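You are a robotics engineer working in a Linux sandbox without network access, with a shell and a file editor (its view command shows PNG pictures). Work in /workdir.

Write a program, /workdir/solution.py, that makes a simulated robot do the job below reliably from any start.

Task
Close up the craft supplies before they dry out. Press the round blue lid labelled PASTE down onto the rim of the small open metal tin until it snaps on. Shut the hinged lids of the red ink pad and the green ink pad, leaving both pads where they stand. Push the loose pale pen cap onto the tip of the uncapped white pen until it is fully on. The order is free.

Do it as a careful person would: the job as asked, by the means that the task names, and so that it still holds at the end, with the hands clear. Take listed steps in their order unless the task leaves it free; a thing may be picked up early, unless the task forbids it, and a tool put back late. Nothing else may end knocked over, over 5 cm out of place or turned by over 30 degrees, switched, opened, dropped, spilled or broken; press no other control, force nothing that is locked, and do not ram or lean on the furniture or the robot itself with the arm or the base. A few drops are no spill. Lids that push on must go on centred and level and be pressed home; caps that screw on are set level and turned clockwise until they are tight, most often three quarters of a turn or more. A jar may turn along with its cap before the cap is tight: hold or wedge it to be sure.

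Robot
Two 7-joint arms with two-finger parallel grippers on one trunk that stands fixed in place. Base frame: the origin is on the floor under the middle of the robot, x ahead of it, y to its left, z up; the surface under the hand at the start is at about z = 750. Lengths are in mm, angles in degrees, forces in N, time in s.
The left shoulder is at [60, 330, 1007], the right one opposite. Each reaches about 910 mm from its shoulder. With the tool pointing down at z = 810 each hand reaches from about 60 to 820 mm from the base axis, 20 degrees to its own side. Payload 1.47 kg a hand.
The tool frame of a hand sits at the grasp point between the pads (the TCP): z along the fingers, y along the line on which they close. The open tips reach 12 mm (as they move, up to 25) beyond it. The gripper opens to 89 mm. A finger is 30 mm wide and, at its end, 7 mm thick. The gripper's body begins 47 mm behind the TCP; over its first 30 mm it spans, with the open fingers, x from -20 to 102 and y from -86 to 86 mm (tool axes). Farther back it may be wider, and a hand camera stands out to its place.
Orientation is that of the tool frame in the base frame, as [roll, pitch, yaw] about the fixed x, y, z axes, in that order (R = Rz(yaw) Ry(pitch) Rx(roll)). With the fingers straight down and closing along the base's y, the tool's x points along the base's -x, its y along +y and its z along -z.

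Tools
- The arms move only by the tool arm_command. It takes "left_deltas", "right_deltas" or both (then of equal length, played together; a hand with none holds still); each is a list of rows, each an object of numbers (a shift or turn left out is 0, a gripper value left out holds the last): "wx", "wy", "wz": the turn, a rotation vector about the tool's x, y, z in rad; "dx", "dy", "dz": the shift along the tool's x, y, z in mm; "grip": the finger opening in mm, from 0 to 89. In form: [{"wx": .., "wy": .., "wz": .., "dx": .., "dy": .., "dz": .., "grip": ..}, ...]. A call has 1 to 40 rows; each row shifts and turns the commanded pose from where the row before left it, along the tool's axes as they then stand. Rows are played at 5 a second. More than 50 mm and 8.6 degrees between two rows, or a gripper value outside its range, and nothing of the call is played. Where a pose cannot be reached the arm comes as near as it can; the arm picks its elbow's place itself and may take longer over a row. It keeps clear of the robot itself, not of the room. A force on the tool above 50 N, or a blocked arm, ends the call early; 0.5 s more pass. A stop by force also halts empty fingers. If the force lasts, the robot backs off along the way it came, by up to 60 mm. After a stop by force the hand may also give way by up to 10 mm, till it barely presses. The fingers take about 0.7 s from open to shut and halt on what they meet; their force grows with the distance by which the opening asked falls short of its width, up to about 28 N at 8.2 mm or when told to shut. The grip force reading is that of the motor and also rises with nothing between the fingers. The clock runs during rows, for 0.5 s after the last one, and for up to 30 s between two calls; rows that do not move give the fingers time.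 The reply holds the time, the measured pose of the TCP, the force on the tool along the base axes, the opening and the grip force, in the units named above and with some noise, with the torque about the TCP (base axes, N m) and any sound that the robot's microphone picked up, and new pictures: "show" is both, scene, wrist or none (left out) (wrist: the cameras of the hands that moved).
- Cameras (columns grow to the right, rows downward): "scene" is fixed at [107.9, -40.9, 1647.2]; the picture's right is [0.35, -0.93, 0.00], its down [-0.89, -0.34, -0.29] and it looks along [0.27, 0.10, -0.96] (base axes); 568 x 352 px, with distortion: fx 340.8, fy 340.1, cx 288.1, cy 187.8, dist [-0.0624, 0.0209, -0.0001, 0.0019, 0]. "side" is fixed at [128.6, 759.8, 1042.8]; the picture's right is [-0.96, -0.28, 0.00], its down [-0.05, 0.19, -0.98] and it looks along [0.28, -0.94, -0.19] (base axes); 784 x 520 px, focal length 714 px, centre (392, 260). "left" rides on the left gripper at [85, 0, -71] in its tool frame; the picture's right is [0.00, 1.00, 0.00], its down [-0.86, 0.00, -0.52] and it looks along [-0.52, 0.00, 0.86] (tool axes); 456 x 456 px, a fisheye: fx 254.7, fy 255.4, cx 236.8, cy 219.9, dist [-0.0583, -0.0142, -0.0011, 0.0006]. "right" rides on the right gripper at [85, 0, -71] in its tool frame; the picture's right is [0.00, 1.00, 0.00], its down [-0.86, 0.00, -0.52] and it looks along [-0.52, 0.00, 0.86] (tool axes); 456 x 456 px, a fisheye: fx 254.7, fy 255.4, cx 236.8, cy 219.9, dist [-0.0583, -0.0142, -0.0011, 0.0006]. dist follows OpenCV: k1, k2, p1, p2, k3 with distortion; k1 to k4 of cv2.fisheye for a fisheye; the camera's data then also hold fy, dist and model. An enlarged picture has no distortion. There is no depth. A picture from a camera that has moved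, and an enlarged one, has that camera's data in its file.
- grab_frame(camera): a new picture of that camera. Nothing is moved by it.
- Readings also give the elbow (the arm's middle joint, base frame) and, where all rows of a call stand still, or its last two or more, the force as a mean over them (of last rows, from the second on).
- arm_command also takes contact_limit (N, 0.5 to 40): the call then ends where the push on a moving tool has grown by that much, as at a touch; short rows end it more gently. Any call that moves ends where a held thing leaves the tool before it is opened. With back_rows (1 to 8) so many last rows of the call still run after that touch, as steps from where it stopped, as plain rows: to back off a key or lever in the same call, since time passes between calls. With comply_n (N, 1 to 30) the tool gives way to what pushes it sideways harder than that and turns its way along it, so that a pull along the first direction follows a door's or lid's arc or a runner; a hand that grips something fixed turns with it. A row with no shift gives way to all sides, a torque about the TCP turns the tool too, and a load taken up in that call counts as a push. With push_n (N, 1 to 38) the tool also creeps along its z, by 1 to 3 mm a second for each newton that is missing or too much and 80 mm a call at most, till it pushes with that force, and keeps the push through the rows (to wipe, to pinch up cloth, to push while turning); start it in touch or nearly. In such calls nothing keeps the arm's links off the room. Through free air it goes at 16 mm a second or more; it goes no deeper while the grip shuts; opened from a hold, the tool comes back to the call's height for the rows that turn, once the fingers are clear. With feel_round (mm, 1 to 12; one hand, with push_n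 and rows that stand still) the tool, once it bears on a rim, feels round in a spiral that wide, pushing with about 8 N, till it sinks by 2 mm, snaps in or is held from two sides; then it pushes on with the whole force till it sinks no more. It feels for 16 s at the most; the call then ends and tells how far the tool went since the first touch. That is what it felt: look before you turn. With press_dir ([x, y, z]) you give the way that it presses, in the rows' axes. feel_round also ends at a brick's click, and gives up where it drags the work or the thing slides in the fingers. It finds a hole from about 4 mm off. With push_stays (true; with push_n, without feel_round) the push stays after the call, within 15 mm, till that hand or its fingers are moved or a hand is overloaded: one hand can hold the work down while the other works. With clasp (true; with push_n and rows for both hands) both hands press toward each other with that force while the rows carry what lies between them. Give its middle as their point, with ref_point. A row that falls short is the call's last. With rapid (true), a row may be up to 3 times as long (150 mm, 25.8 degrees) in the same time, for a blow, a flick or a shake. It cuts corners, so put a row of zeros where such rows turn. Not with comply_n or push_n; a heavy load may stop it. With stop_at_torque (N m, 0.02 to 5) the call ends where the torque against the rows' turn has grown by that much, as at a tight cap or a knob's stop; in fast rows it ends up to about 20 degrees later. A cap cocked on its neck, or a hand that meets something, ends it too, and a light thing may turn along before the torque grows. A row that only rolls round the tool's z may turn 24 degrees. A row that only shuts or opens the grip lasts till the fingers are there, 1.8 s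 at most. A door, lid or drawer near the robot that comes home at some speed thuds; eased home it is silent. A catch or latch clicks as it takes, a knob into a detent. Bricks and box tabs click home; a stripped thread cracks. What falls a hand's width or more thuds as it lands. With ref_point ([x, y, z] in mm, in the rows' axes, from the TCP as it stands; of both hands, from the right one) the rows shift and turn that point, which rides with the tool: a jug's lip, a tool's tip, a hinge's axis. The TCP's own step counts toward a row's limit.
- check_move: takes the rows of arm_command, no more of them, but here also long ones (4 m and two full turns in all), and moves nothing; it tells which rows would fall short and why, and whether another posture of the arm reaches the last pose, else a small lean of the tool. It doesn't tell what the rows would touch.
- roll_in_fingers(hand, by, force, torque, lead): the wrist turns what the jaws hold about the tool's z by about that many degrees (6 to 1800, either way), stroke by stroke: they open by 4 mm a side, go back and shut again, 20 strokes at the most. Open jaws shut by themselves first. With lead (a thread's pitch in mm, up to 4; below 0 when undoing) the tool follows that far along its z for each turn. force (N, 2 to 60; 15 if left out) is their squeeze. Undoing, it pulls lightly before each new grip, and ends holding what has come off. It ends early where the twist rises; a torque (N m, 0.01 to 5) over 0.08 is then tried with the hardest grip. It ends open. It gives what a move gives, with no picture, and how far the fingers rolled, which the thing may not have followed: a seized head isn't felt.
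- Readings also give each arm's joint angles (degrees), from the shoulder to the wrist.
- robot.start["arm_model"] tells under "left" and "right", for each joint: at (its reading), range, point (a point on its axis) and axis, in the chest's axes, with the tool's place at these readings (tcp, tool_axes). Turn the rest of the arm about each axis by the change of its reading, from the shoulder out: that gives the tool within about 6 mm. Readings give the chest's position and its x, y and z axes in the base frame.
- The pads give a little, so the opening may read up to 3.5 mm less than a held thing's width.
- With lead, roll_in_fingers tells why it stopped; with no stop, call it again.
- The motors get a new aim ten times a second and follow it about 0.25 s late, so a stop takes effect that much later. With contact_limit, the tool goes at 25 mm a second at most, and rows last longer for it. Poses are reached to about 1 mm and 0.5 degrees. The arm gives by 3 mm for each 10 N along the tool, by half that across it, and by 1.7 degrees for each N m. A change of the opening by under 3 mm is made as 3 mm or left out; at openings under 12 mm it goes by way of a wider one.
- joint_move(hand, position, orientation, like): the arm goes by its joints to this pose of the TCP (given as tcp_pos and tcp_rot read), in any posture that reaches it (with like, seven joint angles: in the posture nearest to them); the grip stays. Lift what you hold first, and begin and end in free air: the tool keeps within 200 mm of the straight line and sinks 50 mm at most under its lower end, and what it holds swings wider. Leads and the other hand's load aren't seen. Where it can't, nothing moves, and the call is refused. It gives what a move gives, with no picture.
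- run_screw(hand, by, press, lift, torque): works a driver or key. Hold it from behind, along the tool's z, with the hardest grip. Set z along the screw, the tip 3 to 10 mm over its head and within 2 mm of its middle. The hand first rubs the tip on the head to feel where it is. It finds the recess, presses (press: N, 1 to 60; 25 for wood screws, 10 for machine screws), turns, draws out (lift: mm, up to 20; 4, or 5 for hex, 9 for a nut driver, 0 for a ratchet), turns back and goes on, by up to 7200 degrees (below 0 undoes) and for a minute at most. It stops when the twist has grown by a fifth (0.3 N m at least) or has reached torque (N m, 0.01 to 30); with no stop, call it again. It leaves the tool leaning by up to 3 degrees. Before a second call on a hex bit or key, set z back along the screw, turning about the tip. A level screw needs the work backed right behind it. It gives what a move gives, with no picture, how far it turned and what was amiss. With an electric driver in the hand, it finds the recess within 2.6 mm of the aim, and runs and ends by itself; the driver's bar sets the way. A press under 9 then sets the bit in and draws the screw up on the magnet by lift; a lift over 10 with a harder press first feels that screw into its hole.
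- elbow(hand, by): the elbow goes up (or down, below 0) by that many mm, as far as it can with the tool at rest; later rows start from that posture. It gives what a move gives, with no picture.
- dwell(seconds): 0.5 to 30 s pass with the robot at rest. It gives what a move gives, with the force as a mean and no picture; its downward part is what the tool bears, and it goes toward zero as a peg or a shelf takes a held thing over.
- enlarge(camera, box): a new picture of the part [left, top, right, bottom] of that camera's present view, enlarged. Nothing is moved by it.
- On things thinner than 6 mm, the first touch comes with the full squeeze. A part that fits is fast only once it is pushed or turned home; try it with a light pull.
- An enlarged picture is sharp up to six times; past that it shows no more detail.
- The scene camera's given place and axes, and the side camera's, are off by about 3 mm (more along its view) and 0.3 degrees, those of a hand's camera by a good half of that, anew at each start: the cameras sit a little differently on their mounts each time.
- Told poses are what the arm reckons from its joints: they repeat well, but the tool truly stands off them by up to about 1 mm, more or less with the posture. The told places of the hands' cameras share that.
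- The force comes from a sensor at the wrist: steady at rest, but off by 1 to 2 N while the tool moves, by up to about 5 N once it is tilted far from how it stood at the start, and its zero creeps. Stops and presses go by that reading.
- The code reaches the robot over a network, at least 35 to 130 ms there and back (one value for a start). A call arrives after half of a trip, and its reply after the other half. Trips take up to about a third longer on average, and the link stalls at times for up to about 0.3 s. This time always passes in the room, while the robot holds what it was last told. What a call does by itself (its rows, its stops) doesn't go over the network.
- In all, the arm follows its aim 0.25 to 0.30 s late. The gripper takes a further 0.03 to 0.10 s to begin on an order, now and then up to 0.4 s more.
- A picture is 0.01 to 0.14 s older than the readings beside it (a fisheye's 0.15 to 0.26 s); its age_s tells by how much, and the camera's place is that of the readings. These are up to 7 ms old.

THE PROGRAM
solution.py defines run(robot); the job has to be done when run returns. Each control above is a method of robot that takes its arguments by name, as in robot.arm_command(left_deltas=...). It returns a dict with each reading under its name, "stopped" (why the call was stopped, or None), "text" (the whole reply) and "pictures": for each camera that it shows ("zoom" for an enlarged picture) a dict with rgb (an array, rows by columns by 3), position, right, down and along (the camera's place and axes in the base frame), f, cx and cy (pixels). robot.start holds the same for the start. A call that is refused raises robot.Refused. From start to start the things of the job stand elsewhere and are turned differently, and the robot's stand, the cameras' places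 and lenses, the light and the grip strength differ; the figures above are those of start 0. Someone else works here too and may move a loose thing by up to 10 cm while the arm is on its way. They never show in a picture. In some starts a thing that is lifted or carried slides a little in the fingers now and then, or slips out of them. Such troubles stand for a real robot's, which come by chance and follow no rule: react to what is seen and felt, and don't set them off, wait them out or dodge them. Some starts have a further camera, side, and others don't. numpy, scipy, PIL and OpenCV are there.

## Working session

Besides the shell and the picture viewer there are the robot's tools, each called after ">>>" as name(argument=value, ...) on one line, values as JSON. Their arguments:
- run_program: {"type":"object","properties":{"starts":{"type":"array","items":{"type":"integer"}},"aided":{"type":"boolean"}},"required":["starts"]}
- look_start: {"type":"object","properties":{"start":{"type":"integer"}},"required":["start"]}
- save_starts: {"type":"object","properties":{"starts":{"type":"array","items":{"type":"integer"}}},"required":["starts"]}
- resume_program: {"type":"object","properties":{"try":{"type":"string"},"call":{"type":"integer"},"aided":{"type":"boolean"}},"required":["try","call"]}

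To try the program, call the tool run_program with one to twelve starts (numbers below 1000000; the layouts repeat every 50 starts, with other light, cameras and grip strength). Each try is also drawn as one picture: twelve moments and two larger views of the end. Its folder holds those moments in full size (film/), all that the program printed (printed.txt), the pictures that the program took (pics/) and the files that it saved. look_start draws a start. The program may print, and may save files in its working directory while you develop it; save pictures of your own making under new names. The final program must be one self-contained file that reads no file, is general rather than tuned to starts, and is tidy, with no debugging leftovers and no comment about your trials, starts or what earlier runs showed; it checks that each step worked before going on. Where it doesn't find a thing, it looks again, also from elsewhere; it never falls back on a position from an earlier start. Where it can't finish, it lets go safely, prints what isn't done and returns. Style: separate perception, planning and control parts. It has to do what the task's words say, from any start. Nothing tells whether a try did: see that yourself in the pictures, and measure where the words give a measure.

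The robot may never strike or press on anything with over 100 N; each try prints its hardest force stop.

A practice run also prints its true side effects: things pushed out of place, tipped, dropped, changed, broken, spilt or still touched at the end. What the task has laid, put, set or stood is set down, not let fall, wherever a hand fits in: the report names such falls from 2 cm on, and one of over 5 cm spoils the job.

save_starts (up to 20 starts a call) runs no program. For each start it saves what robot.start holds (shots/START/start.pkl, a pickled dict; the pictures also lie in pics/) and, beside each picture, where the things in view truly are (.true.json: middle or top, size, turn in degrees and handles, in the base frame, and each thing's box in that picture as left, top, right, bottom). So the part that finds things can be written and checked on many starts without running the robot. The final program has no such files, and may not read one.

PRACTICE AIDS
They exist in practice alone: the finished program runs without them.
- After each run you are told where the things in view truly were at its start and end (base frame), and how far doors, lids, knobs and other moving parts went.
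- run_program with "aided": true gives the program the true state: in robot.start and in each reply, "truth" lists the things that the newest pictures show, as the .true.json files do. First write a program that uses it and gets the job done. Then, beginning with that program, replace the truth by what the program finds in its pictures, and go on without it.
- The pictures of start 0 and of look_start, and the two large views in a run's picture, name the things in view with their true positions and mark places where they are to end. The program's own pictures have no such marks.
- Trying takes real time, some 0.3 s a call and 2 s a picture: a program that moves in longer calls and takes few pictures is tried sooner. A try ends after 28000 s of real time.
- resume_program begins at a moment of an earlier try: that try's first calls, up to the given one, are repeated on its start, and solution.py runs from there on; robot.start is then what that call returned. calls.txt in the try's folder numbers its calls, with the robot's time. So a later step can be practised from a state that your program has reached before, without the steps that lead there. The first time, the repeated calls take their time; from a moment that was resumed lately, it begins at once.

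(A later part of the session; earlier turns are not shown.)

```bash
cd /workdir && wc -l src/*.py && cat src/a_head.py src/d_control.py
```

```text
   83 src/a_head.py
  361 src/b_perception.py
  207 src/c_planning.py
  299 src/d_control.py
  347 src/e_job.py
 1297 total
"""Close the paste tin, shut both ink pads and cap the pen.

Lengths are in mm, angles in degrees and forces in N, all in the base frame unless
said otherwise.  A hand's "yaw" is the heading from its camera toward its fingers.
"""
import re
from dataclasses import dataclass, replace
from functools import lru_cache

import cv2
import numpy as np
from scipy import ndimage, optimize
from scipy.spatial.transform import Rotation

# The robot
TABLE = 750.0
SIDE = {"left": 1, "right": -1}
CAMERA_MOUNT = np.array([85.0, 0.0, -71.0])
CAMERA_AXES = np.array([[0, 1, 0], [-0.8559, 0, -0.5171], [-0.5171, 0, 0.8559]]).T
OPEN = 89.0

# The things
PADS = ("red pad", "green pad")
PAD_DEPTH, PAD_WIDTH, PAD_HINGE_HEIGHT, PAD_LID_THICKNESS = 60.0, 84.0, 9.0, 7.5
TIN_RADIUS, TIN_HEIGHT = 30.0, 22.0
LID_RADIUS, LID_HEIGHT = 34.0, 9.0
PEN_HALF, CAP_HALF = 67.0, 25.0
CAP_CATCH, CAP_HOME = 16.0, 44.0        # overlap where the pen's neck enters, and at the snap

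UP = np.array([0.0, 0.0, 1.0])


@dataclass(frozen=True)
class Place:
    """Where a thing was seen.

    The yaw points to a pad's hinge, the pen's tip or the cap's mouth.
    """
    centre: np.ndarray
    yaw: float = 0.0
    score: float = 0.0
    opening: float = 0.0                # pads: angle of the hinged lid
    normal: tuple = (0.0, 0.0, 1.0)     # tin lid: its axis
    overlap: float = 0.0                # pen: how far the cap is over its tip

    def along(self, distance):
        return self.centre + distance * heading(self.yaw)


def heading(yaw):
    return np.array([np.cos(np.radians(yaw)), np.sin(np.radians(yaw)), 0.0])


def bearing(vector):
    return float(np.degrees(np.arctan2(vector[1], vector[0])))


def wrap(angle):
    return (angle + 180.0) % 360.0 - 180.0


def at_height(point, z):
    return np.array([point[0], point[1], z], float)


def gap(a, b):
    """Distance between two points as seen from above."""
    return float(np.hypot(a[0] - b[0], a[1] - b[1]))


def turn(*degrees):
    """Rotation matrix of a rotation vector."""
    return Rotation.from_rotvec(np.radians(degrees)).as_matrix()


def tool_down(yaw):
    return turn(0, 0, yaw) @ np.diag([-1.0, 1.0, -1.0])


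def tip_reach(opening):
    """How far the finger tips stand beyond the TCP: they swing on links."""
    return np.sqrt(52.3 ** 2 - (opening / 2 - 10) ** 2) - 27.3


# --------------------------------------------------------------------------------------
# Control
# --------------------------------------------------------------------------------------

class Setback(Exception):
    """Something went otherwise than planned; the step starts over from a fresh look."""


class Rig:
    """The robot's controls, its latest readings and what it has heard."""

    def __init__(self, robot):
        self.robot = robot
        self.readings = robot.start
        self.sounds = []

    def call(self, control, **arguments):
        try:
            reply = getattr(self.robot, control)(**arguments)
        except self.robot.Refused as refusal:
            raise Setback(f"{control} was refused: {refusal}") from refusal
        if "left_tcp_pos" in reply:
            self.readings = reply
        self.sounds += re.findall(r"heard: (.*)", reply["text"])
        return reply

    def heard_latch(self):
        return any("snap" in sound or "click" in sound for sound in self.sounds)


class Hand:
    """One arm with its gripper and camera."""

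    def __init__(self, rig, name):
        self.rig = rig
        self.name = name
        self.mount = None
        self.holding = None
        self.parked = False

    def reading(self, key):
        return np.array(self.rig.readings[f"{self.name}_{key}"], float)

    @property
    def position(self):
        return self.reading("tcp_pos")

    @property
    def axes(self):
        return Rotation.from_euler("xyz", self.reading("tcp_rot"), degrees=True).as_matrix()

    @property
    def yaw(self):
        return bearing(-self.axes[:, 0])

    @property
    def force(self):
        return self.reading("force")

    @property
    def opening(self):
        return float(self.reading("grip_width"))

    def play(self, rows, **options):
        """Play rows; returns why they were stopped, or None."""
        self.parked = False
        for first in range(0, len(rows), 40):
            reply = self.rig.call("arm_command", **{f"{self.name}_deltas": rows[first:first + 40]}, **options)
            if reply["stopped"]:
                return reply["stopped"]
        return None

    def rows_through(self, points, axes=None, step=40.0):
        """Rows from the present pose through some points, turned to the axes by the first."""
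        position, present, rows = self.position, self.axes, []
        spin = Rotation.from_matrix(np.eye(3) if axes is None else present.T @ axes).as_rotvec()
        for point in points:
            count = int(max(np.linalg.norm(point - position) / step, np.degrees(np.linalg.norm(spin)) / 8)) + 1
            for _ in range(count):
                rows.append(row(present.T @ (point - position) / count, spin / count))
                present = present @ Rotation.from_rotvec(spin / count).as_matrix()
            position, spin = point, np.zeros(3)
        return rows

    def move(self, *points, axes=None, step=40.0, **options):
        """Go through some points in free air and come to rest at the last."""
        stopped = self.play(self.rows_through(points, axes, step) + [row()], **options)
        if stopped or np.linalg.norm(self.position - points[-1]) > 5:
            raise Setback(f"the {self.name} hand didn't get through: {stopped or 'out of reach'}")

    def shift(self, vector, step=10.0, **options):
        """Shift the commanded pose, whatever the tool bears on; returns why it stopped, or None."""
        return self.play(self.rows_through([self.position + vector], step=step) + [row()], **options)

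    def rise(self, z, step=30.0):
        for _ in range(3):
            if self.position[2] > z - 2 or not self.shift((z - self.position[2]) * UP, step):
                return

    def grip(self, opening):
        if abs(self.opening - opening) > 1.5:
            self.play([{"grip": float(opening)}])

    def turn_to(self, yaw, step=20.0):
        """Roll to a yaw on the spot, the way round that the wrist allows."""
        roll = self.reading("joint angles")[6]
        angle = min(wrap(yaw - self.yaw) + np.array([0, 360, -360]),
                    key=lambda a: abs(a) + 100 * max(0, abs(roll + SIDE[self.name] * a) - 185))
        count = int(abs(angle) / step) + 1
        if abs(angle) > 6 and self.play([row(spin=(0, 0, -np.radians(angle) / count))] * count + [row()]):
            raise Setback(f"the {self.name} hand was stopped while turning")

    def travel(self, point, yaw):
        """Bring the empty hand to a downward pose, high over the things if it is far."""
        axes = tool_down(yaw)
        if gap(point, self.position) > 120 or abs(wrap(yaw - self.yaw)) > 25:
            self.lift_clear()
            above = overhead(self.name, point)
            self.parked = False
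            self.rig.call("joint_move", hand=self.name, position=above.tolist(),
                          orientation=Rotation.from_matrix(axes).as_euler("xyz", degrees=True).tolist(),
                          like=[float(angle) for angle in posture(self.name, above, yaw)])
        else:
            self.rise(min(point[2], TABLE + 110))
        if point[2] < TABLE + 100:
            self.move(at_height(point, TABLE + 100), point, axes=axes)
        else:
            self.move(point, axes=axes)

    def lift_clear(self):
        if self.position[2] < TRAVEL_HEIGHT - 5:
            self.rise(TABLE + 100)
            self.move(overhead(self.name, self.position), step=45)

    def park(self):
        if not self.parked:
            self.travel(np.array([380.0, 400.0 * SIDE[self.name], 960.0]), 180 + 20 * SIDE[self.name])
            self.parked = True

    def touch_down(self, expected):
        """Sink until something bears the tool; returns the TCP's height there, or None."""
        free = self.force
        for z, step, limit in [(expected + 7, 5.0, 4.0)] + 3 * [(expected - 6, 1.2, 2.5)]:
            if self.position[2] > z + 1:
                stopped = self.shift((z - self.position[2]) * UP, step, contact_limit=limit)
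                if stopped and self.bears(free):
                    return self.position[2]
        return None

    def bears(self, free):
        if (self.force - free)[2] < 1.2:
            self.shift(-0.5 * UP)
        return (self.force - free)[2] >= 1.2

    def press(self, free):
        """From a touch, press harder step by step until a latch is heard, and a little beyond."""
        start = self.position
        for _ in range(30):
            load, latched = (self.force - free)[2], self.rig.heard_latch()
            if load > 41 or self.position[2] < start[2] - 25:
                break
            drift = np.clip(at_height(start - self.position, 0), -1, 1)
            if self.shift(0.6 * drift - 1.2 * UP) or latched:
                break
        load = (self.force - free)[2]
        self.shift((max(load, 0) * 0.35 + 3) * UP, step=3)
        return load

    def picture(self, points):
        """An enlarged picture of the hand's camera that holds these points, given in tool axes."""
        lens = self.rig.robot.start["pictures"][self.name]
        rays = (points - CAMERA_MOUNT) @ CAMERA_AXES
        rays[:, 2] = np.maximum(rays[:, 2], 1.0)
        matrix = np.array([[lens["f"], 0, lens["cx"]], [0, lens["fy"], lens["cy"]], [0, 0, 1]])
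        pixels = cv2.fisheye.distortPoints((rays[:, :2] / rays[:, 2:])[:, None], matrix,
                                           np.array(lens["dist"], float))[:, 0]
        pixels = pixels.clip(0, np.array(lens["rgb"].shape[1::-1]) - 1)
        box = [int(value) for value in (*pixels.min(axis=0), *pixels.max(axis=0))]
        return self.rig.call("enlarge", camera=self.name, box=box)["pictures"]["zoom"]

    def calibrate(self):
        """Find where the camera sits from its picture of the open fingers."""
        if self.mount is None and self.opening > OPEN - 2:
            picture = self.picture(np.array([(20, 60, 15), (20, -60, 15), (-20, 0, -25)], float))
            view = View(picture, np.zeros(3), np.eye(3), CAMERA_MOUNT, self.opening)
            self.mount = fit_camera_mount(view, self.opening)

    def view(self, centre, half_length, half_width):
        """A view of the surroundings of a point from where the hand stands."""
        self.calibrate()
        spread = np.array([(half_length, 0, 0), (-half_length, 0, 0), (0, half_width, 0), (0, -half_width, 0)])
        picture = self.picture((centre - self.position) @ self.axes + spread)
        mount = CAMERA_MOUNT if self.mount is None else self.mount
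        return View(picture, self.position, self.axes, mount, self.opening)


def row(shift=(0, 0, 0), spin=(0, 0, 0)):
    return dict(zip(("dx", "dy", "dz", "wx", "wy", "wz"), map(float, (*shift, *spin))))


class Eyes:
    """Keeps track of where the things are, and moves the hands to look for them."""

    def __init__(self, hands):
        self.hands = hands
        self.places = {}
        self.leads = {name: [] for name in SEEN_AT}
        self.clutter = np.ones(MAP.shape[:2], bool)
        self.capped_yaw = None

    def take(self, hand):
        """A hand to work with, the other one being out of its way."""
        self.hands[other(hand)].park()
        return self.hands[hand]

    def look(self, point, look, hands, yaws):
        choice = easiest_look(point, look, hands, yaws) or easiest_look(point, look, SIDE, range(-180, 180, 30))
        if choice is None:
            return None
        hand = self.take(choice[0])
        hand.travel(look_position(point, choice[1], look), choice[1])
        hand.grip(OPEN)
        return hand.view(point, *look[2:])

    def survey(self, names, aside=False):
        """Look over the whole table for some things, and map what else lies on it."""
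        nearest, leads = np.full(MAP.shape[:2], np.inf), {name: [] for name in names}
        for x, y in SURVEY_TILES:
            hand = "left" if y > 0 or (y == 0 and aside) else "right"
            tile = np.array([x - 30.0 * aside, y, TABLE])
            view = self.look(tile, WIDE_LOOK, [hand], [-90 * SIDE[hand] if aside else 180])
            for name in names:
                leads[name] += spot(view, name, tile + SEEN_AT[name] * UP, 190)
            clutter, seen = find_clutter(view, MAP, MAP_STEP)
            distance = np.where(seen, off_line(MAP, tile, tile), np.inf)
            self.clutter = np.where(distance < nearest, clutter, self.clutter)
            nearest = np.minimum(nearest, distance)
        for name in sorted(names, key=lambda name: name == "cap"):
            self.leads[name] = self.ranked(name, leads[name])
            if self.leads[name] and name not in self.places:
                self.note(name, self.leads[name].pop(0))
        for name, place in self.places.items():
            self.note(name, place)

    def ranked(self, name, leads):
        """The best few distinct leads that are in reach and aren't another known thing."""
        others = [(key, place) for key, place in self.places.items()
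                  if key != name and (key, name) in (("pen", "cap"), ("cap", "pen"))]
        kept = []
        for lead in sorted(leads, key=lambda lead: -lead.score):
            if (easiest_hand(lead.centre) and all(gap(lead.centre, k.centre) > 30 for k in kept)
                    and not any(covers(key, place, lead.centre, 3) for key, place in others)):
                kept.append(lead)
        return kept[:3]

    def note(self, name, place):
        self.places[name] = place
        if name in BODY:
            self.clutter &= ~covers(name, place, MAP, 26 if name == "tin" else 16)

    def layout(self, *without):
        return Layout(self.clutter, {name: place for name, place in self.places.items()
                                     if name in BODY and name not in without})

    def guesses(self, name):
        """Where to look for a thing: where it was, then around there, then everywhere."""
        if name in self.places:
            last = self.places[name]
            yield last
            around = at_height(last.centre, TABLE + SEEN_AT[name])
            view = self.look(around, WIDE_LOOK, SIDE, range(-180, 180, 45))
            if view:
                yield from self.ranked(name, spot(view, name, around, 170))[:2]
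        yield from self.leads[name]
        for aside in (False, True):
            self.survey([name], aside)
            yield from [self.places[name]] * (name in self.places) + self.leads[name]

    def locate(self, name, viewpoint):
        """Find a thing and measure it from close by.

        viewpoint(place) gives the hands and yaws from which a thing there is to be seen.
        """
        for guess in self.guesses(name):
            for _ in range(4):
                hands, yaws = viewpoint(guess)
                middle = guess.along(CAP_HALF - guess.overlap / 2) if guess.overlap else guess.centre
                view = self.look(middle, CLOSE_LOOK[name], hands, yaws)
                found = view and measure(view, name, middle, self.capped_yaw)
                if not found:
                    break
                self.note(name, found)
                swung = name in ("pen", "cap") and abs(wrap(found.yaw - guess.yaw)) > 20
                if gap(found.centre, guess.centre) < 20 and not swung:
                    return found
                guess = found
        raise Setback(f"the {name} wasn't found")
```

```bash
cd /workdir && cat src/e_job.py
```

```text
class Job:
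    """The four things to close, each tried until it is seen and heard to be closed."""

    ATTEMPTS = 7
    GRIP = {                            # opening to come down with, width, tips' height
        "lid": (OPEN, 2 * LID_RADIUS + 1, 1.6), "pen": (22.0, 8.8, 1.2), "cap": (22.0, 9.8, 1.2)}

    def __init__(self, robot):
        self.rig = Rig(robot)
        self.hands = {name: Hand(self.rig, name) for name in SIDE}
        self.eyes = Eyes(self.hands)
        self.slant = 9.0

    def run(self):
        steps = {"shutting the green ink pad": lambda: self.shut_pad("green pad"),
                 "shutting the red ink pad": lambda: self.shut_pad("red pad"),
                 "closing the paste tin": self.close_tin,
                 "capping the pen": self.cap_pen}
        self.attempt("looking over the table", lambda: self.eyes.survey(list(SEEN_AT)))
        undone = [title for title, step in steps.items() if not self.attempt(title, step)]
        for hand in self.hands.values():
            self.attempt("clearing the hands", hand.park)
        print("Not done: " + ", ".join(undone) if undone else "Everything is closed.")

    def attempt(self, title, step):
        self.rig.sounds.clear()
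        for _ in range(self.ATTEMPTS):
            try:
                step()
                return True
            except Setback as setback:
                print(f"While {title}: {setback}.")
                self.let_go()
        return False

    def let_go(self):
        """Set down whatever is held and lift both hands clear."""
        for hand in sorted(self.hands.values(), key=lambda hand: hand.holding is not None):
            for action in (self.set_aside, self.release, Hand.lift_clear):
                try:
                    action(hand)
                except Setback as setback:
                    print(f"While letting go: {setback}.")

    # Picking up and setting down

    def grasp(self, hand, name, point, yaw):
        """Grip a thing that lies on the table, the finger tips just clear of it."""
        opening, width, height = self.GRIP[name]
        floor = TABLE + tip_reach(opening)
        hand.travel(at_height(point, floor + 38), yaw)
        hand.grip(opening)
        touch = hand.touch_down(floor)
        if touch is None or touch > floor + 4:
            raise Setback(f"the fingers didn't come down beside the {name}")
        hand.move(at_height(point, touch + tip_reach(width) - tip_reach(opening) + height), axes=tool_down(yaw))
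        self.close_on(hand, name)

    def close_on(self, hand, name):
        hand.grip(0)
        hand.holding = name
        self.check_hold(hand)

    def holds(self, hand):
        return hand.holding is not None and abs(hand.opening - self.GRIP[hand.holding][1]) < 3

    def check_hold(self, hand):
        name = hand.holding
        if not self.holds(hand):
            hand.holding = None
            self.eyes.places[name] = Place(at_height(hand.position, TABLE + SEEN_AT[name]), hand.yaw)
            raise Setback(f"the {name} isn't in the fingers")

    def carry(self, hand, point, yaw, height=0.0):
        """Carry the held thing over a point, no higher than what lies on the way calls for."""
        name = hand.holding
        sweep = {"lid": 60, "pen": PEN_HALF + 8, "cap": CAP_HOLD + 8}[name]
        top = self.eyes.layout(name).highest(hand.position, point, sweep)
        z = TABLE + max(top + 7, height) + tip_reach(hand.opening) + 1.5
        try:
            hand.move(at_height(hand.position, max(z, hand.position[2])), step=10)
            hand.turn_to(yaw, step=12)
            hand.move(at_height(point, hand.position[2]), axes=tool_down(yaw), step=20)
        finally:
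            self.check_hold(hand)

    def set_down(self, hand, place):
        """Carry the held thing to a bare place, lay it there and let go."""
        name = hand.holding
        self.carry(hand, place.centre, place.yaw)
        hand.touch_down(TABLE + tip_reach(hand.opening) + 1.5)
        self.release(hand)
        self.eyes.note(name, replace(place, centre=at_height(place.centre, TABLE + SEEN_AT[name])))

    def set_aside(self, hand, hands=()):
        if self.holds(hand) and hand.position[2] > TABLE + tip_reach(hand.opening) + 5 or hands:
            here = Place(hand.position, hand.yaw)
            place = free_place(self.eyes.layout(hand.holding), hand.holding, here, [hand.name, *hands])
            self.set_down(hand, place or here)

    def release(self, hand):
        if hand.holding:
            if self.holds(hand) and hand.position[2] > TABLE + tip_reach(hand.opening) + 5:
                hand.touch_down(hand.position[2] - 30)
            hand.grip(min(OPEN, hand.opening + 12))
            hand.holding = None
        hand.rise(TABLE + 70, step=15)

    # The ink pads

    def shut_pad(self, name):
        def viewpoint(place):
            return SIDE, range(-180, 180, 30)

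        pad = self.eyes.locate(name, viewpoint)
        hand = self.eyes.take(easiest_hand(pad.centre))
        yaw = min((pad.yaw, pad.yaw + 180), key=lambda yaw: strain(hand.name, pad.centre, yaw))
        front = pad.along(-16 if pad.opening > 20 else 0)
        path = pad_sweep(pad) if pad.opening > 20 else [at_height(front, TABLE + 75)]
        hand.travel(at_height(path[0], TABLE + 115), yaw)
        hand.grip(30)
        hand.move(*path, step=8, contact_limit=25)
        hand.move(at_height(front, hand.position[2] + 8), step=10)
        shut = TABLE + PAD_HINGE_HEIGHT + PAD_LID_THICKNESS + tip_reach(30)
        free = hand.force
        if hand.touch_down(shut) is None:
            raise Setback(f"the {name} wasn't under the fingers")
        load = hand.press(free)
        pad = self.eyes.locate(name, viewpoint)
        if pad.opening > 20 or not (self.rig.heard_latch() or load > 38):
            raise Setback(f"the {name} hasn't latched")

    # The paste tin

    def close_tin(self):
        places = self.eyes.places
        if not ("tin" in places and "lid" in places and gap(places["lid"].centre, places["tin"].centre) < 65):
            self.eyes.locate("tin", lambda place: (SIDE, range(-180, 180, 30)))
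        lid = self.locate_lid()
        if not lid_is_seated(lid, places["tin"]):
            self.put_lid_on(lid)
            lid = self.locate_lid()
            if not lid_is_seated(lid, places["tin"]):
                raise Setback("the lid doesn't sit on the tin")
        hand = self.eyes.take(easiest_hand(lid.centre))
        hand.travel(lid.centre + 50 * UP, lid_grip_yaw(self.eyes.layout("lid", "tin"), hand.name, lid.centre, CLOSE_LOOK["lid"]))
        hand.grip(0)
        free = hand.force
        touch = hand.touch_down(lid.centre[2] + tip_reach(0))
        if touch is None:
            raise Setback("the tin wasn't under the fingers")
        load = hand.press(free)
        lid = self.eyes.locate("lid", self.lid_viewpoint)
        places["tin"] = replace(places["tin"], centre=at_height(lid.centre, TABLE + TIN_HEIGHT))
        if not (lid_is_seated(lid, places["tin"]) and (self.rig.heard_latch() or load > 38)):
            raise Setback("the lid hasn't snapped on")

    def lid_viewpoint(self, lid):
        hand = easiest_hand(lid.centre, self.eyes.places["tin"].centre) or easiest_hand(lid.centre) or "right"
        on_tin = gap(lid.centre, self.eyes.places["tin"].centre) < 20
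        layout = self.eyes.layout("lid", "tin" if on_tin else "lid")
        return [hand], [lid_grip_yaw(layout, hand, lid.centre, CLOSE_LOOK["lid"])]

    def locate_lid(self):
        return self.eyes.locate("lid", self.lid_viewpoint)

    def put_lid_on(self, lid):
        tin = self.eyes.places["tin"]
        (name,), (yaw,) = self.lid_viewpoint(lid)
        hand = self.eyes.take(name)
        if lid.centre[2] < TABLE + LID_HEIGHT + 4 and tilt(lid.normal) < 6:
            self.grasp(hand, "lid", lid.centre, yaw)
        else:
            self.grasp_propped_lid(hand, lid, yaw)
        if not np.isfinite(strain(hand.name, at_height(tin.centre, TABLE + 45))):
            self.set_aside(hand, [other(hand.name)])
            raise Setback("the lid had to be passed to the other hand")

        clear = TIN_HEIGHT + 8
        look = (clear + tip_reach(hand.opening) - CAMERA_MOUNT[2] - TIN_HEIGHT, 2)
        yaw = lid_grip_yaw(self.eyes.layout("lid", "tin"), hand.name, tin.centre, look)
        self.carry(hand, look_position(tin.centre, yaw, look), yaw, clear)
        tin = measure(hand.view(tin.centre, 42, 45), "tin", tin.centre)
        if tin is None:
            raise Setback("the tin isn't where it was")
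        self.eyes.note("tin", tin)
        self.carry(hand, tin.centre, yaw, clear)
        self.centre_lid(hand, tin)
        hand.touch_down(hand.position[2] - 12)
        self.check_hold(hand)
        hand.shift(-1.5 * UP)
        hand.grip(min(OPEN, hand.opening + 12))
        hand.holding = None
        self.eyes.note("lid", Place(tin.centre + 4.5 * UP))

    def grasp_propped_lid(self, hand, lid, yaw):
        """Grip a lid that lies on something else, across the axis about which it leans."""
        if tilt(lid.normal) > 4:
            slope = bearing(lid.normal)
            yaw = min((slope, slope + 180), key=lambda yaw: strain(hand.name, lid.centre, yaw))
        z = max(lid.centre[2] - LID_HEIGHT, TABLE) + tip_reach(2 * LID_RADIUS) + 1.5
        hand.travel(at_height(lid.centre, z + 35), yaw)
        hand.grip(OPEN)
        hand.move(at_height(lid.centre, z), step=3, contact_limit=5)
        self.close_on(hand, "lid")

    def centre_lid(self, hand, tin):
        """Bring the lid, as it is seen to sit in the fingers, level and centred just over the rim."""
        goal = tin.centre + (LID_HEIGHT + 5) * UP
        for _ in range(3):
            held = hand.position + (tip_reach(hand.opening) + 1.6 - LID_HEIGHT) * hand.axes[:, 2]
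            lid = measure_lid(hand.view(held, 48, 48), Place(held))
            self.check_hold(hand)
            if lid is None or tilt(lid.normal) > 15:
                raise Setback("the lid has slid in the fingers")
            if gap(lid.centre, goal) < 1 and tilt(lid.normal) < 2.5 and lid.centre[2] < goal[2] + 2:
                return
            level = turn(*np.cross(lid.normal, UP) * np.degrees(1) * (tilt(lid.normal) >= 2.5))
            hand.move(goal + level @ (hand.position - lid.centre), axes=level @ hand.axes, step=4)

    # The pen

    def locate_pen(self):
        return self.eyes.locate("pen", lambda pen: ([capping_hand(pen)], [pen.yaw + 180]))

    def cap_pen(self):
        pen = self.locate_pen()
        if pen.overlap >= CAP_HOME - 3 and self.rig.heard_latch():
            return
        if not suits_capping(self.eyes.layout("pen", "cap"), pen, 3, self.slant):
            pen = self.make_room(pen)
        worker = self.eyes.take(capping_hand(pen))
        helper = self.hands[other(worker.name)]
        if pen.overlap:
            self.grasp(worker, "cap", pen.along(PEN_HALF - pen.overlap + CAP_HOLD), pen.yaw + 180)
        else:
            self.bring_cap(worker, pen)
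        self.back_pen(helper, pen)
        self.eyes.capped_yaw = pen.yaw
        load = self.push_cap_on(worker, helper, pen)
        self.release(helper)
        self.release(worker)
        pen = self.locate_pen()
        if pen.overlap < CAP_HOME - 4 or not (self.rig.heard_latch() or load > 35):
            raise Setback("the cap isn't fully on")

    def make_room(self, pen):
        """Lay the pen where both hands can get at it."""
        layout = self.eyes.layout("pen", "cap" if pen.overlap else "pen")
        site = pen_site(layout, pen, self.slant + 8)
        if site is None:
            raise Setback("there is no room to cap the pen")
        hand = self.eyes.take(easiest_hand(pen.centre, site.centre))
        flip = min((0, 180), key=lambda flip: sum(
            strain(hand.name, at_height(place.centre, TABLE + 45), place.yaw + flip) for place in (pen, site)))
        self.grasp(hand, "pen", pen.centre, pen.yaw + flip)
        self.set_down(hand, replace(site, yaw=site.yaw + flip))
        self.eyes.note("pen", site)
        pen = self.locate_pen()
        if not suits_capping(self.eyes.layout("pen", "cap"), pen, 3, self.slant):
            raise Setback("the pen didn't stay where it was laid")
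        return pen

    def bring_cap(self, worker, pen):
        """Fetch the cap and hold it on the table, its mouth before the pen's tip."""
        def viewpoint(cap):
            return [easiest_hand(cap.centre) if strain(worker.name, cap.centre) > 40 else worker.name], [cap.yaw]

        cap = self.eyes.locate("cap", viewpoint)
        hand = self.eyes.take(viewpoint(cap)[0][0])
        self.grasp(hand, "cap", cap.along(CAP_HALF - CAP_HOLD), cap.yaw)
        if hand is not worker:
            self.set_aside(hand, [worker.name])
            raise Setback("the cap had to be passed to the other hand")
        picked = worker.position[2]
        start = pen.along(PEN_HALF + 6 + CAP_HOLD)
        self.carry(worker, start, pen.yaw + 180)
        touch = worker.touch_down(picked)
        self.check_hold(worker)
        self.eyes.note("cap", Place(at_height(pen.along(PEN_HALF + 6 + CAP_HALF), TABLE + SEEN_AT["cap"]), pen.yaw + 180))
        if touch is None or touch > picked + 2.5:
            raise Setback("the cap doesn't lie flat in the fingers")
        worker.move(at_height(start, touch + 0.8), axes=tool_down(pen.yaw + 180))

    def back_pen(self, helper, pen):
        """Check that the pen hasn't been moved, and set the shut fingers behind it."""
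        helper.travel(at_height(pen.along(-BACKSTOP - 25), TABLE + 150), pen.yaw)
        helper.grip(OPEN)
        if not pen.overlap:
            seen = measure(helper.view(pen.centre, 80, 30), "pen", pen.centre)
            if seen is None or gap(seen.centre, pen.centre) > 5 or abs(wrap(seen.yaw - pen.yaw)) > 3:
                raise Setback("the pen isn't where it was")
        helper.grip(0)
        floor = TABLE + tip_reach(0)
        helper.move(at_height(pen.along(-BACKSTOP - 8), floor + 38))
        touch = helper.touch_down(floor)
        if touch is None or touch > floor + 4:
            raise Setback("the fingers didn't come down behind the pen")
        helper.move(at_height(helper.position, touch + 1), at_height(pen.along(-BACKSTOP), touch + 1), step=4)

    def push_cap_on(self, worker, helper, pen):
        """Slide the cap on against the backing hand, rocking it where it catches; returns the push."""
        ahead, free, rocked = -heading(pen.yaw), helper.force, 0

        def load():
            return (helper.force - free) @ ahead

        def overlap():
            return PEN_HALF + BACKSTOP + CAP_HOLD - (helper.position - worker.position) @ ahead

        self.rig.sounds.clear()
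        try:
            for _ in range(60):
                if not self.holds(worker) or overlap() > CAP_HOME + 14 or load() > 36:
                    break
                if self.rig.heard_latch():
                    worker.shift(2 * ahead)
                    break
                if load() > 3 and overlap() < 30:
                    rocked += 1
                    if rocked > 5:
                        break
                    self.rock_cap(worker)
                    continue
                before = worker.position
                if worker.shift(3 * ahead, step=2):
                    break
                if (worker.position - before) @ ahead < 0.3 and load() < 3:
                    self.slant += 12
                    break
            return load()
        finally:
            helper.shift((max(load(), 0) / 1.5 + 6) * ahead, step=4)
            worker.shift(np.zeros(3))

    @staticmethod
    def rock_cap(worker):
        """Swing the cap in a half cone about its mouth, so that the pen's neck finds the bore."""
        swings = np.radians([(0, 0), (3, 0), (6, 0), (4, 4), (0, 6), (-4, 4), (-6, 0), (-3, 0), (0, 0)])
        poses = Rotation.from_rotvec([(0, pitch, yaw) for yaw, pitch in swings])
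        rows = [row(spin=(poses[i].inv() * poses[i + 1]).as_rotvec()) for i in range(len(swings) - 1)]
        worker.play(rows + [row(), row()], ref_point=[-CAP_HOLD, 0.0, 20.0])


def run(robot):
    Job(robot).run()
```

```bash
cd /workdir && cat src/c_planning.py; cat dev/wrap.py dev/build.sh
```

```text
# --------------------------------------------------------------------------------------
# Planning
# --------------------------------------------------------------------------------------

MAP_STEP = 2.0
MAP = level_grid(np.array([500.0, 0.0, TABLE]), 0, 350, 460, MAP_STEP)
CLUTTER_HEIGHT = 25.0
BODY = {                                # the loose things: half length, radius, height
    "tin": (0, LID_RADIUS, TIN_HEIGHT + 5), "lid": (0, LID_RADIUS, LID_HEIGHT),
    "pen": (PEN_HALF, 5, 10), "cap": (CAP_HALF - 5, 7, 12)}
CLOSE_LOOK = {                          # camera height, its lean, half length, half width
    "red pad": (240, 3, 75, 75), "green pad": (240, 3, 75, 75), "tin": (170, 12, 55, 55),
    "lid": (170, 22, 55, 55), "cap": (165, 27, 42, 35), "pen": (215, 18, 92, 35)}
WIDE_LOOK = (380, 18, 180, 180)
SURVEY_TILES = [(x, y) for y in (-250, 0, 250) for x in (360, 600)]
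TRAVEL_HEIGHT = 930.0
CAP_HOLD = 33.0                         # from the cap's mouth to the TCP that holds it
BACKSTOP = PEN_HALF + 15.0              # from the pen's middle to the TCP that backs it


def shoulder(hand):
    return np.array([60.0, 330.0 * SIDE[hand], 1007.0])


def other(hand):
    return "left" if hand == "right" else "right"


def wrist_roll(hand, point, yaw):
    """The last joint's angle with the tool down and the elbow up."""
    return wrap(SIDE[hand] * (yaw - bearing(point - shoulder(hand))) - 180)


def posture(hand, point, yaw):
    """Joint angles near those of the elbow-up posture for a downward pose."""
    radius = gap(point, shoulder(hand))
    bends = [np.interp(radius, (300, 500, 700), angles)
             for angles in ((-32, 8, 60), (152, 114, 35), (60, 58, 88))]
    return [-SIDE[hand] * bearing(point - shoulder(hand)), bends[0], 0.0, bends[1], 0.0, bends[2],
            np.clip(wrist_roll(hand, point, yaw), -170, 170)]


def strain(hand, point, yaw=None):
    """How awkward a downward pose is for an arm; infinite where it is out of reach."""
    radius = gap(point, shoulder(hand))
    stretch = np.hypot(radius - 76, point[2] - 760)
    if stretch > 643 or radius < 240:
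        return np.inf
    roll = 0 if yaw is None else abs(wrist_roll(hand, point, yaw))
    return (stretch / 50 + max(0, stretch - 580) / 2 + max(0, 340 - radius) / 2
            + roll / 20 + max(0, roll - 140) / 2)


def overhead(hand, point):
    """The point of the travelling height from which a hand comes down to a point."""
    offset = at_height(point - shoulder(hand), 0)
    radius = np.linalg.norm(offset)
    return at_height(shoulder(hand) + offset * np.clip(radius, 300, 640) / radius,
                     max(point[2], TRAVEL_HEIGHT))


def look_position(point, yaw, look):
    height, lean = look[:2]
    camera = point + height * (UP - np.tan(np.radians(lean)) * heading(yaw))
    return camera - tool_down(yaw) @ CAMERA_MOUNT


def easiest_look(point, look, hands, yaws):
    """The hand and yaw that look at a point with the least strain, or None."""
    cost, hand, yaw = min((strain(hand, look_position(point, yaw, look), yaw), hand, yaw)
                          for hand in hands for yaw in yaws)
    return (hand, yaw) if np.isfinite(cost) else None


def easiest_hand(*points):
    """The hand that reaches all these points on the table with the least strain, or None."""
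    cost, hand = min((sum(strain(hand, at_height(point, TABLE + 45)) for point in points), hand)
                     for hand in SIDE)
    return hand if np.isfinite(cost) else None


def off_line(points, start, end):
    """Distances of points from a line piece, as seen from above."""
    line, offsets = (end - start)[:2], (points - start)[..., :2]
    share = np.clip(offsets @ line / max(line @ line, 1e-6), 0, 1)
    return np.linalg.norm(offsets - share[..., None] * line, axis=-1)


def covers(name, place, points, margin=0.0):
    half, radius, _ = BODY[name]
    extra = 2 * CAP_HALF - place.overlap if place.overlap else 0
    return off_line(points, place.along(-half), place.along(half + extra)) < radius + margin


@lru_cache(maxsize=None)
def footprint(*boxes):
    """Points that fill some boxes, each given as (from, to, half width) along a yaw."""
    return np.array([(along, across) for start, end, half in boxes
                     for along in np.linspace(start, end, int((end - start) / 7) + 2)
                     for across in np.linspace(-half, half, int(half / 3.5) + 1)])


class Layout:
    """What stands where on the table, as a map of heights."""

    def __init__(self, clutter, places):
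        self.heights = clutter * CLUTTER_HEIGHT
        for name, place in places.items():
            self.heights = np.maximum(self.heights, covers(name, place, MAP) * BODY[name][2])
        self.room = ndimage.distance_transform_edt(self.heights == 0) * MAP_STEP

    def clearance(self, centre, yaw, boxes):
        points = centre + footprint(*boxes) @ [heading(yaw), heading(yaw + 90)]
        cells = ((points - MAP[0, 0]) / MAP_STEP).round().astype(int)
        return self.room[cells[:, 1].clip(0, len(MAP) - 1), cells[:, 0].clip(0, MAP.shape[1] - 1)].min()

    def highest(self, start, end, radius):
        return self.heights[off_line(MAP, start, end) < radius].max(initial=0.0)


def lid_grip_yaw(layout, hand, centre, look):
    """The yaw at which the open fingers have most room beside the lid and the arm is at ease."""
    def cost(yaw):
        room = layout.clearance(centre, yaw + 90, ((-60, -42, 15), (42, 60, 15)))
        return (4 * max(0, 14 - room) + strain(hand, at_height(centre, TABLE + 45), yaw)
                + min(strain(hand, look_position(centre, yaw, look), yaw), 500) / 2)

    return min(range(-180, 180, 10), key=cost)


def capping_hand(pen):
    """The hand on the side to which the pen points brings the cap."""
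    return "left" if heading(pen.yaw)[1] > 0 else "right"


def suits_capping(layout, pen, margin, slant):
    """Whether both hands can work on the pen where it lies.

    The pen has to point sideways by the slant at least, or one arm is in the other's way.
    """
    worker = capping_hand(pen)
    start = PEN_HALF + 6 + CAP_HOLD
    hands = ((-BACKSTOP - 24, -PEN_HALF, 13), (-PEN_HALF, 40, 4), (40, start + 17, 21))
    return (abs(heading(pen.yaw)[1]) >= np.sin(np.radians(slant))
            and layout.clearance(pen.centre, pen.yaw, hands) >= margin
            and strain(worker, at_height(pen.along(start), TABLE + 45), pen.yaw + 180) < 60
            and strain(other(worker), at_height(pen.along(-BACKSTOP), TABLE + 45), pen.yaw) < 60)


def nearest_place(place, turns, suits):
    """The suitable place that takes the least shifting and turning, or None."""
    shifts = level_grid(np.zeros(3), 0, 200, 200, 10).reshape(-1, 3)
    costs = np.linalg.norm(shifts, axis=1)[:, None] + 1.2 * np.abs(turns)[None, :]
    for shift, angle in zip(*np.unravel_index(np.argsort(costs, axis=None), costs.shape)):
        candidate = replace(place, centre=place.centre + shifts[shift], yaw=wrap(place.yaw + turns[angle]))
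        if suits(candidate):
            return candidate
    return None


def pen_site(layout, pen, slant):
    """The nearest place at which the pen can be laid down and capped."""
    def suits(site):
        return (suits_capping(layout, site, 12, slant) and easiest_hand(pen.centre, site.centre)
                and layout.clearance(site.centre, site.yaw, ((-15, 15, 24),)) >= 6)

    return nearest_place(pen, np.r_[np.arange(-24, 25, 8), np.arange(-150, 151, 60)], suits)


def free_place(layout, name, place, hands):
    """The nearest bare place for a held thing that the given hands all reach."""
    box = (-36, 36, 58) if name == "lid" else (-BODY[name][0] - 10, BODY[name][0] + 10, 24)

    def suits(site):
        return (layout.clearance(site.centre, site.yaw, (box,)) >= 6
                and all(strain(hand, at_height(site.centre, TABLE + 45)) < 25 for hand in hands))

    return nearest_place(place, np.array([0]), suits)


def pad_sweep(pad):
    """TCP points that bring the fingers behind a pad's lid and fold it nearly shut."""
    def tcp(behind, above):
        """From the place of the fingers' leading corner, counted from the hinge."""
        return at_height(pad.along(PAD_DEPTH / 2 + behind + 15), TABLE + PAD_HINGE_HEIGHT + above + 24)

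    def on_lid(angle, radius=48.0, off=PAD_LID_THICKNESS + 2):
        sine, cosine = np.sin(np.radians(angle)), np.cos(np.radians(angle))
        return off * sine - radius * cosine, off * cosine + radius * sine

    edge = on_lid(pad.opening, PAD_DEPTH)
    angles = [angle for angle in (85, 70, 50, 30, 15) if angle < pad.opening + 20]
    first = (max(edge[0], 0) + 16, 38) if pad.opening > 65 else on_lid(angles[0] + 10)
    return [tcp(first[0], PAD_DEPTH + 20), tcp(*first)] + [tcp(*on_lid(angle)) for angle in angles]


def lid_is_seated(lid, tin):
    """Whether the lid sits level over the tin's rim."""
    return (tin is not None and gap(lid.centre, tin.centre) < 4
            and TIN_HEIGHT < lid.centre[2] - TABLE < TIN_HEIGHT + LID_HEIGHT - 2.5
            and tilt(lid.normal) < 5)


def tilt(normal):
    return float(np.degrees(np.arccos(np.clip(normal[2], -1, 1))))



# ---- development logging
import pickle as _pk, time as _t, sys as _sys, traceback as _tb
_call=Rig.call; _log={'n':0,'truth':{}}
def _who():
    f=_sys._getframe(2); names=[]
    while f and len(names)<9:
        n=f.f_code.co_name
        if n not in ('play','<lambda>','attempt','run','call','_logged','picture'): names.append(n)
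        if n=='attempt': break
        f=f.f_back
    return '<'.join(names[:4])
def _logged(self,control,**a):
    _log['n']+=1
    try: r=_call(self,control,**a)
    except Setback as e:
        print('#%d REFUSED'%_log['n'],control,str(e)[:300]); raise
    for t in r.get('truth',[]) or []:
        if isinstance(t,dict): _log['truth'][t['name']]=t
    if 'left_tcp_pos' in r:
        h=a.get('hand') or ('left' if 'left_deltas' in a else 'right'); H=Hand(self,h)
        extra=[l for l in r['text'].split('\n') if l and not l.startswith(('left_','right_','chest','clock','truth','right joints','left joints'))]
        e=' | '.join(extra); e='CONTACT' if 'changed by as much' in e and 'heard' not in e else e.replace("the force on the tool changed by as much as was asked; the commanded pose now lies on the row's line, as far along as the tool got",'CONTACT')
        o=Hand(self,other(h))
        print('#%d %.0fs %s %-34s %s y%.1f F%s w%.1f%s%s %s'%(_log['n'],r['clock'],h[0].upper(),_who(),H.position.tolist(),H.yaw,H.force.tolist(),H.opening,' q%s'%H.reading('joint angles').round().astype(int).tolist() if control=='joint_move' else '',' oF%s'%o.force.tolist() if o.position[2]<800 else '',e[:260]))
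    return r
Rig.call=_logged
_V=View.__init__
def _vinit(self,picture,*a):
    _V(self,picture,*a); self.n=_log['n']; _pk.dump((picture,*a),open('v%03d.pkl'%self.n,'wb'))
View.__init__=_vinit
_TN={'tin':'paste tin','lid':'paste tin lid','pen':'white pen','cap':'white pen cap','red pad':'red ink pad','green pad':'green ink pad'}
def _show(p): return p and '%s y%.1f s%.2f o%.0f ov%.0f n%s'%(p.centre.round(1).tolist(),p.yaw,p.score,p.opening,p.overlap,np.degrees(p.normal[:2]).round(1).tolist())
def _tr(name):
    t=_log['truth'].get(_TN[name]); return ' T%s y%s t%s'%(t['centre'],t.get('yaw'),t.get('tilt')) if t else ''
_m=measure
def measure(view,name,expected,*a):
    p=_m(view,name,expected,*a); print('   v%03d MEASURE'%view.n,name,expected.round().tolist(),'->',_show(p),_tr(name)); return p
_ml=measure_lid
def measure_lid(view,guess):
    p=_ml(view,guess)
    if _sys._getframe(1).f_code.co_name=='centre_lid': print('   v%03d HELD'%view.n,guess.centre.round(1).tolist(),_show(p),_tr('lid'))
    return p
_rk=Eyes.ranked
def _ranked(self,name,leads):
    k=_rk(self,name,leads); print('   LEADS',name,[(p.centre[:2].round().tolist(),round(p.score,2)) for p in k]); return k
Eyes.ranked=_ranked
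_fc=fit_camera_mount
def fit_camera_mount(v,o):
    m=_fc(v,o); print('   MOUNT',m); return m
_run=run
def run(robot):
    t=_t.time()
    try: _run(robot)
    except Exception: _tb.print_exc(file=_sys.stdout)
    print('END real %.0fs calls %d'%(_t.time()-t,_log['n']))
#!/bin/sh
cd /workdir; cat src/[a-e]_*.py "$@" > solution.py; python3 -m py_compile solution.py; wc -l solution.py
```

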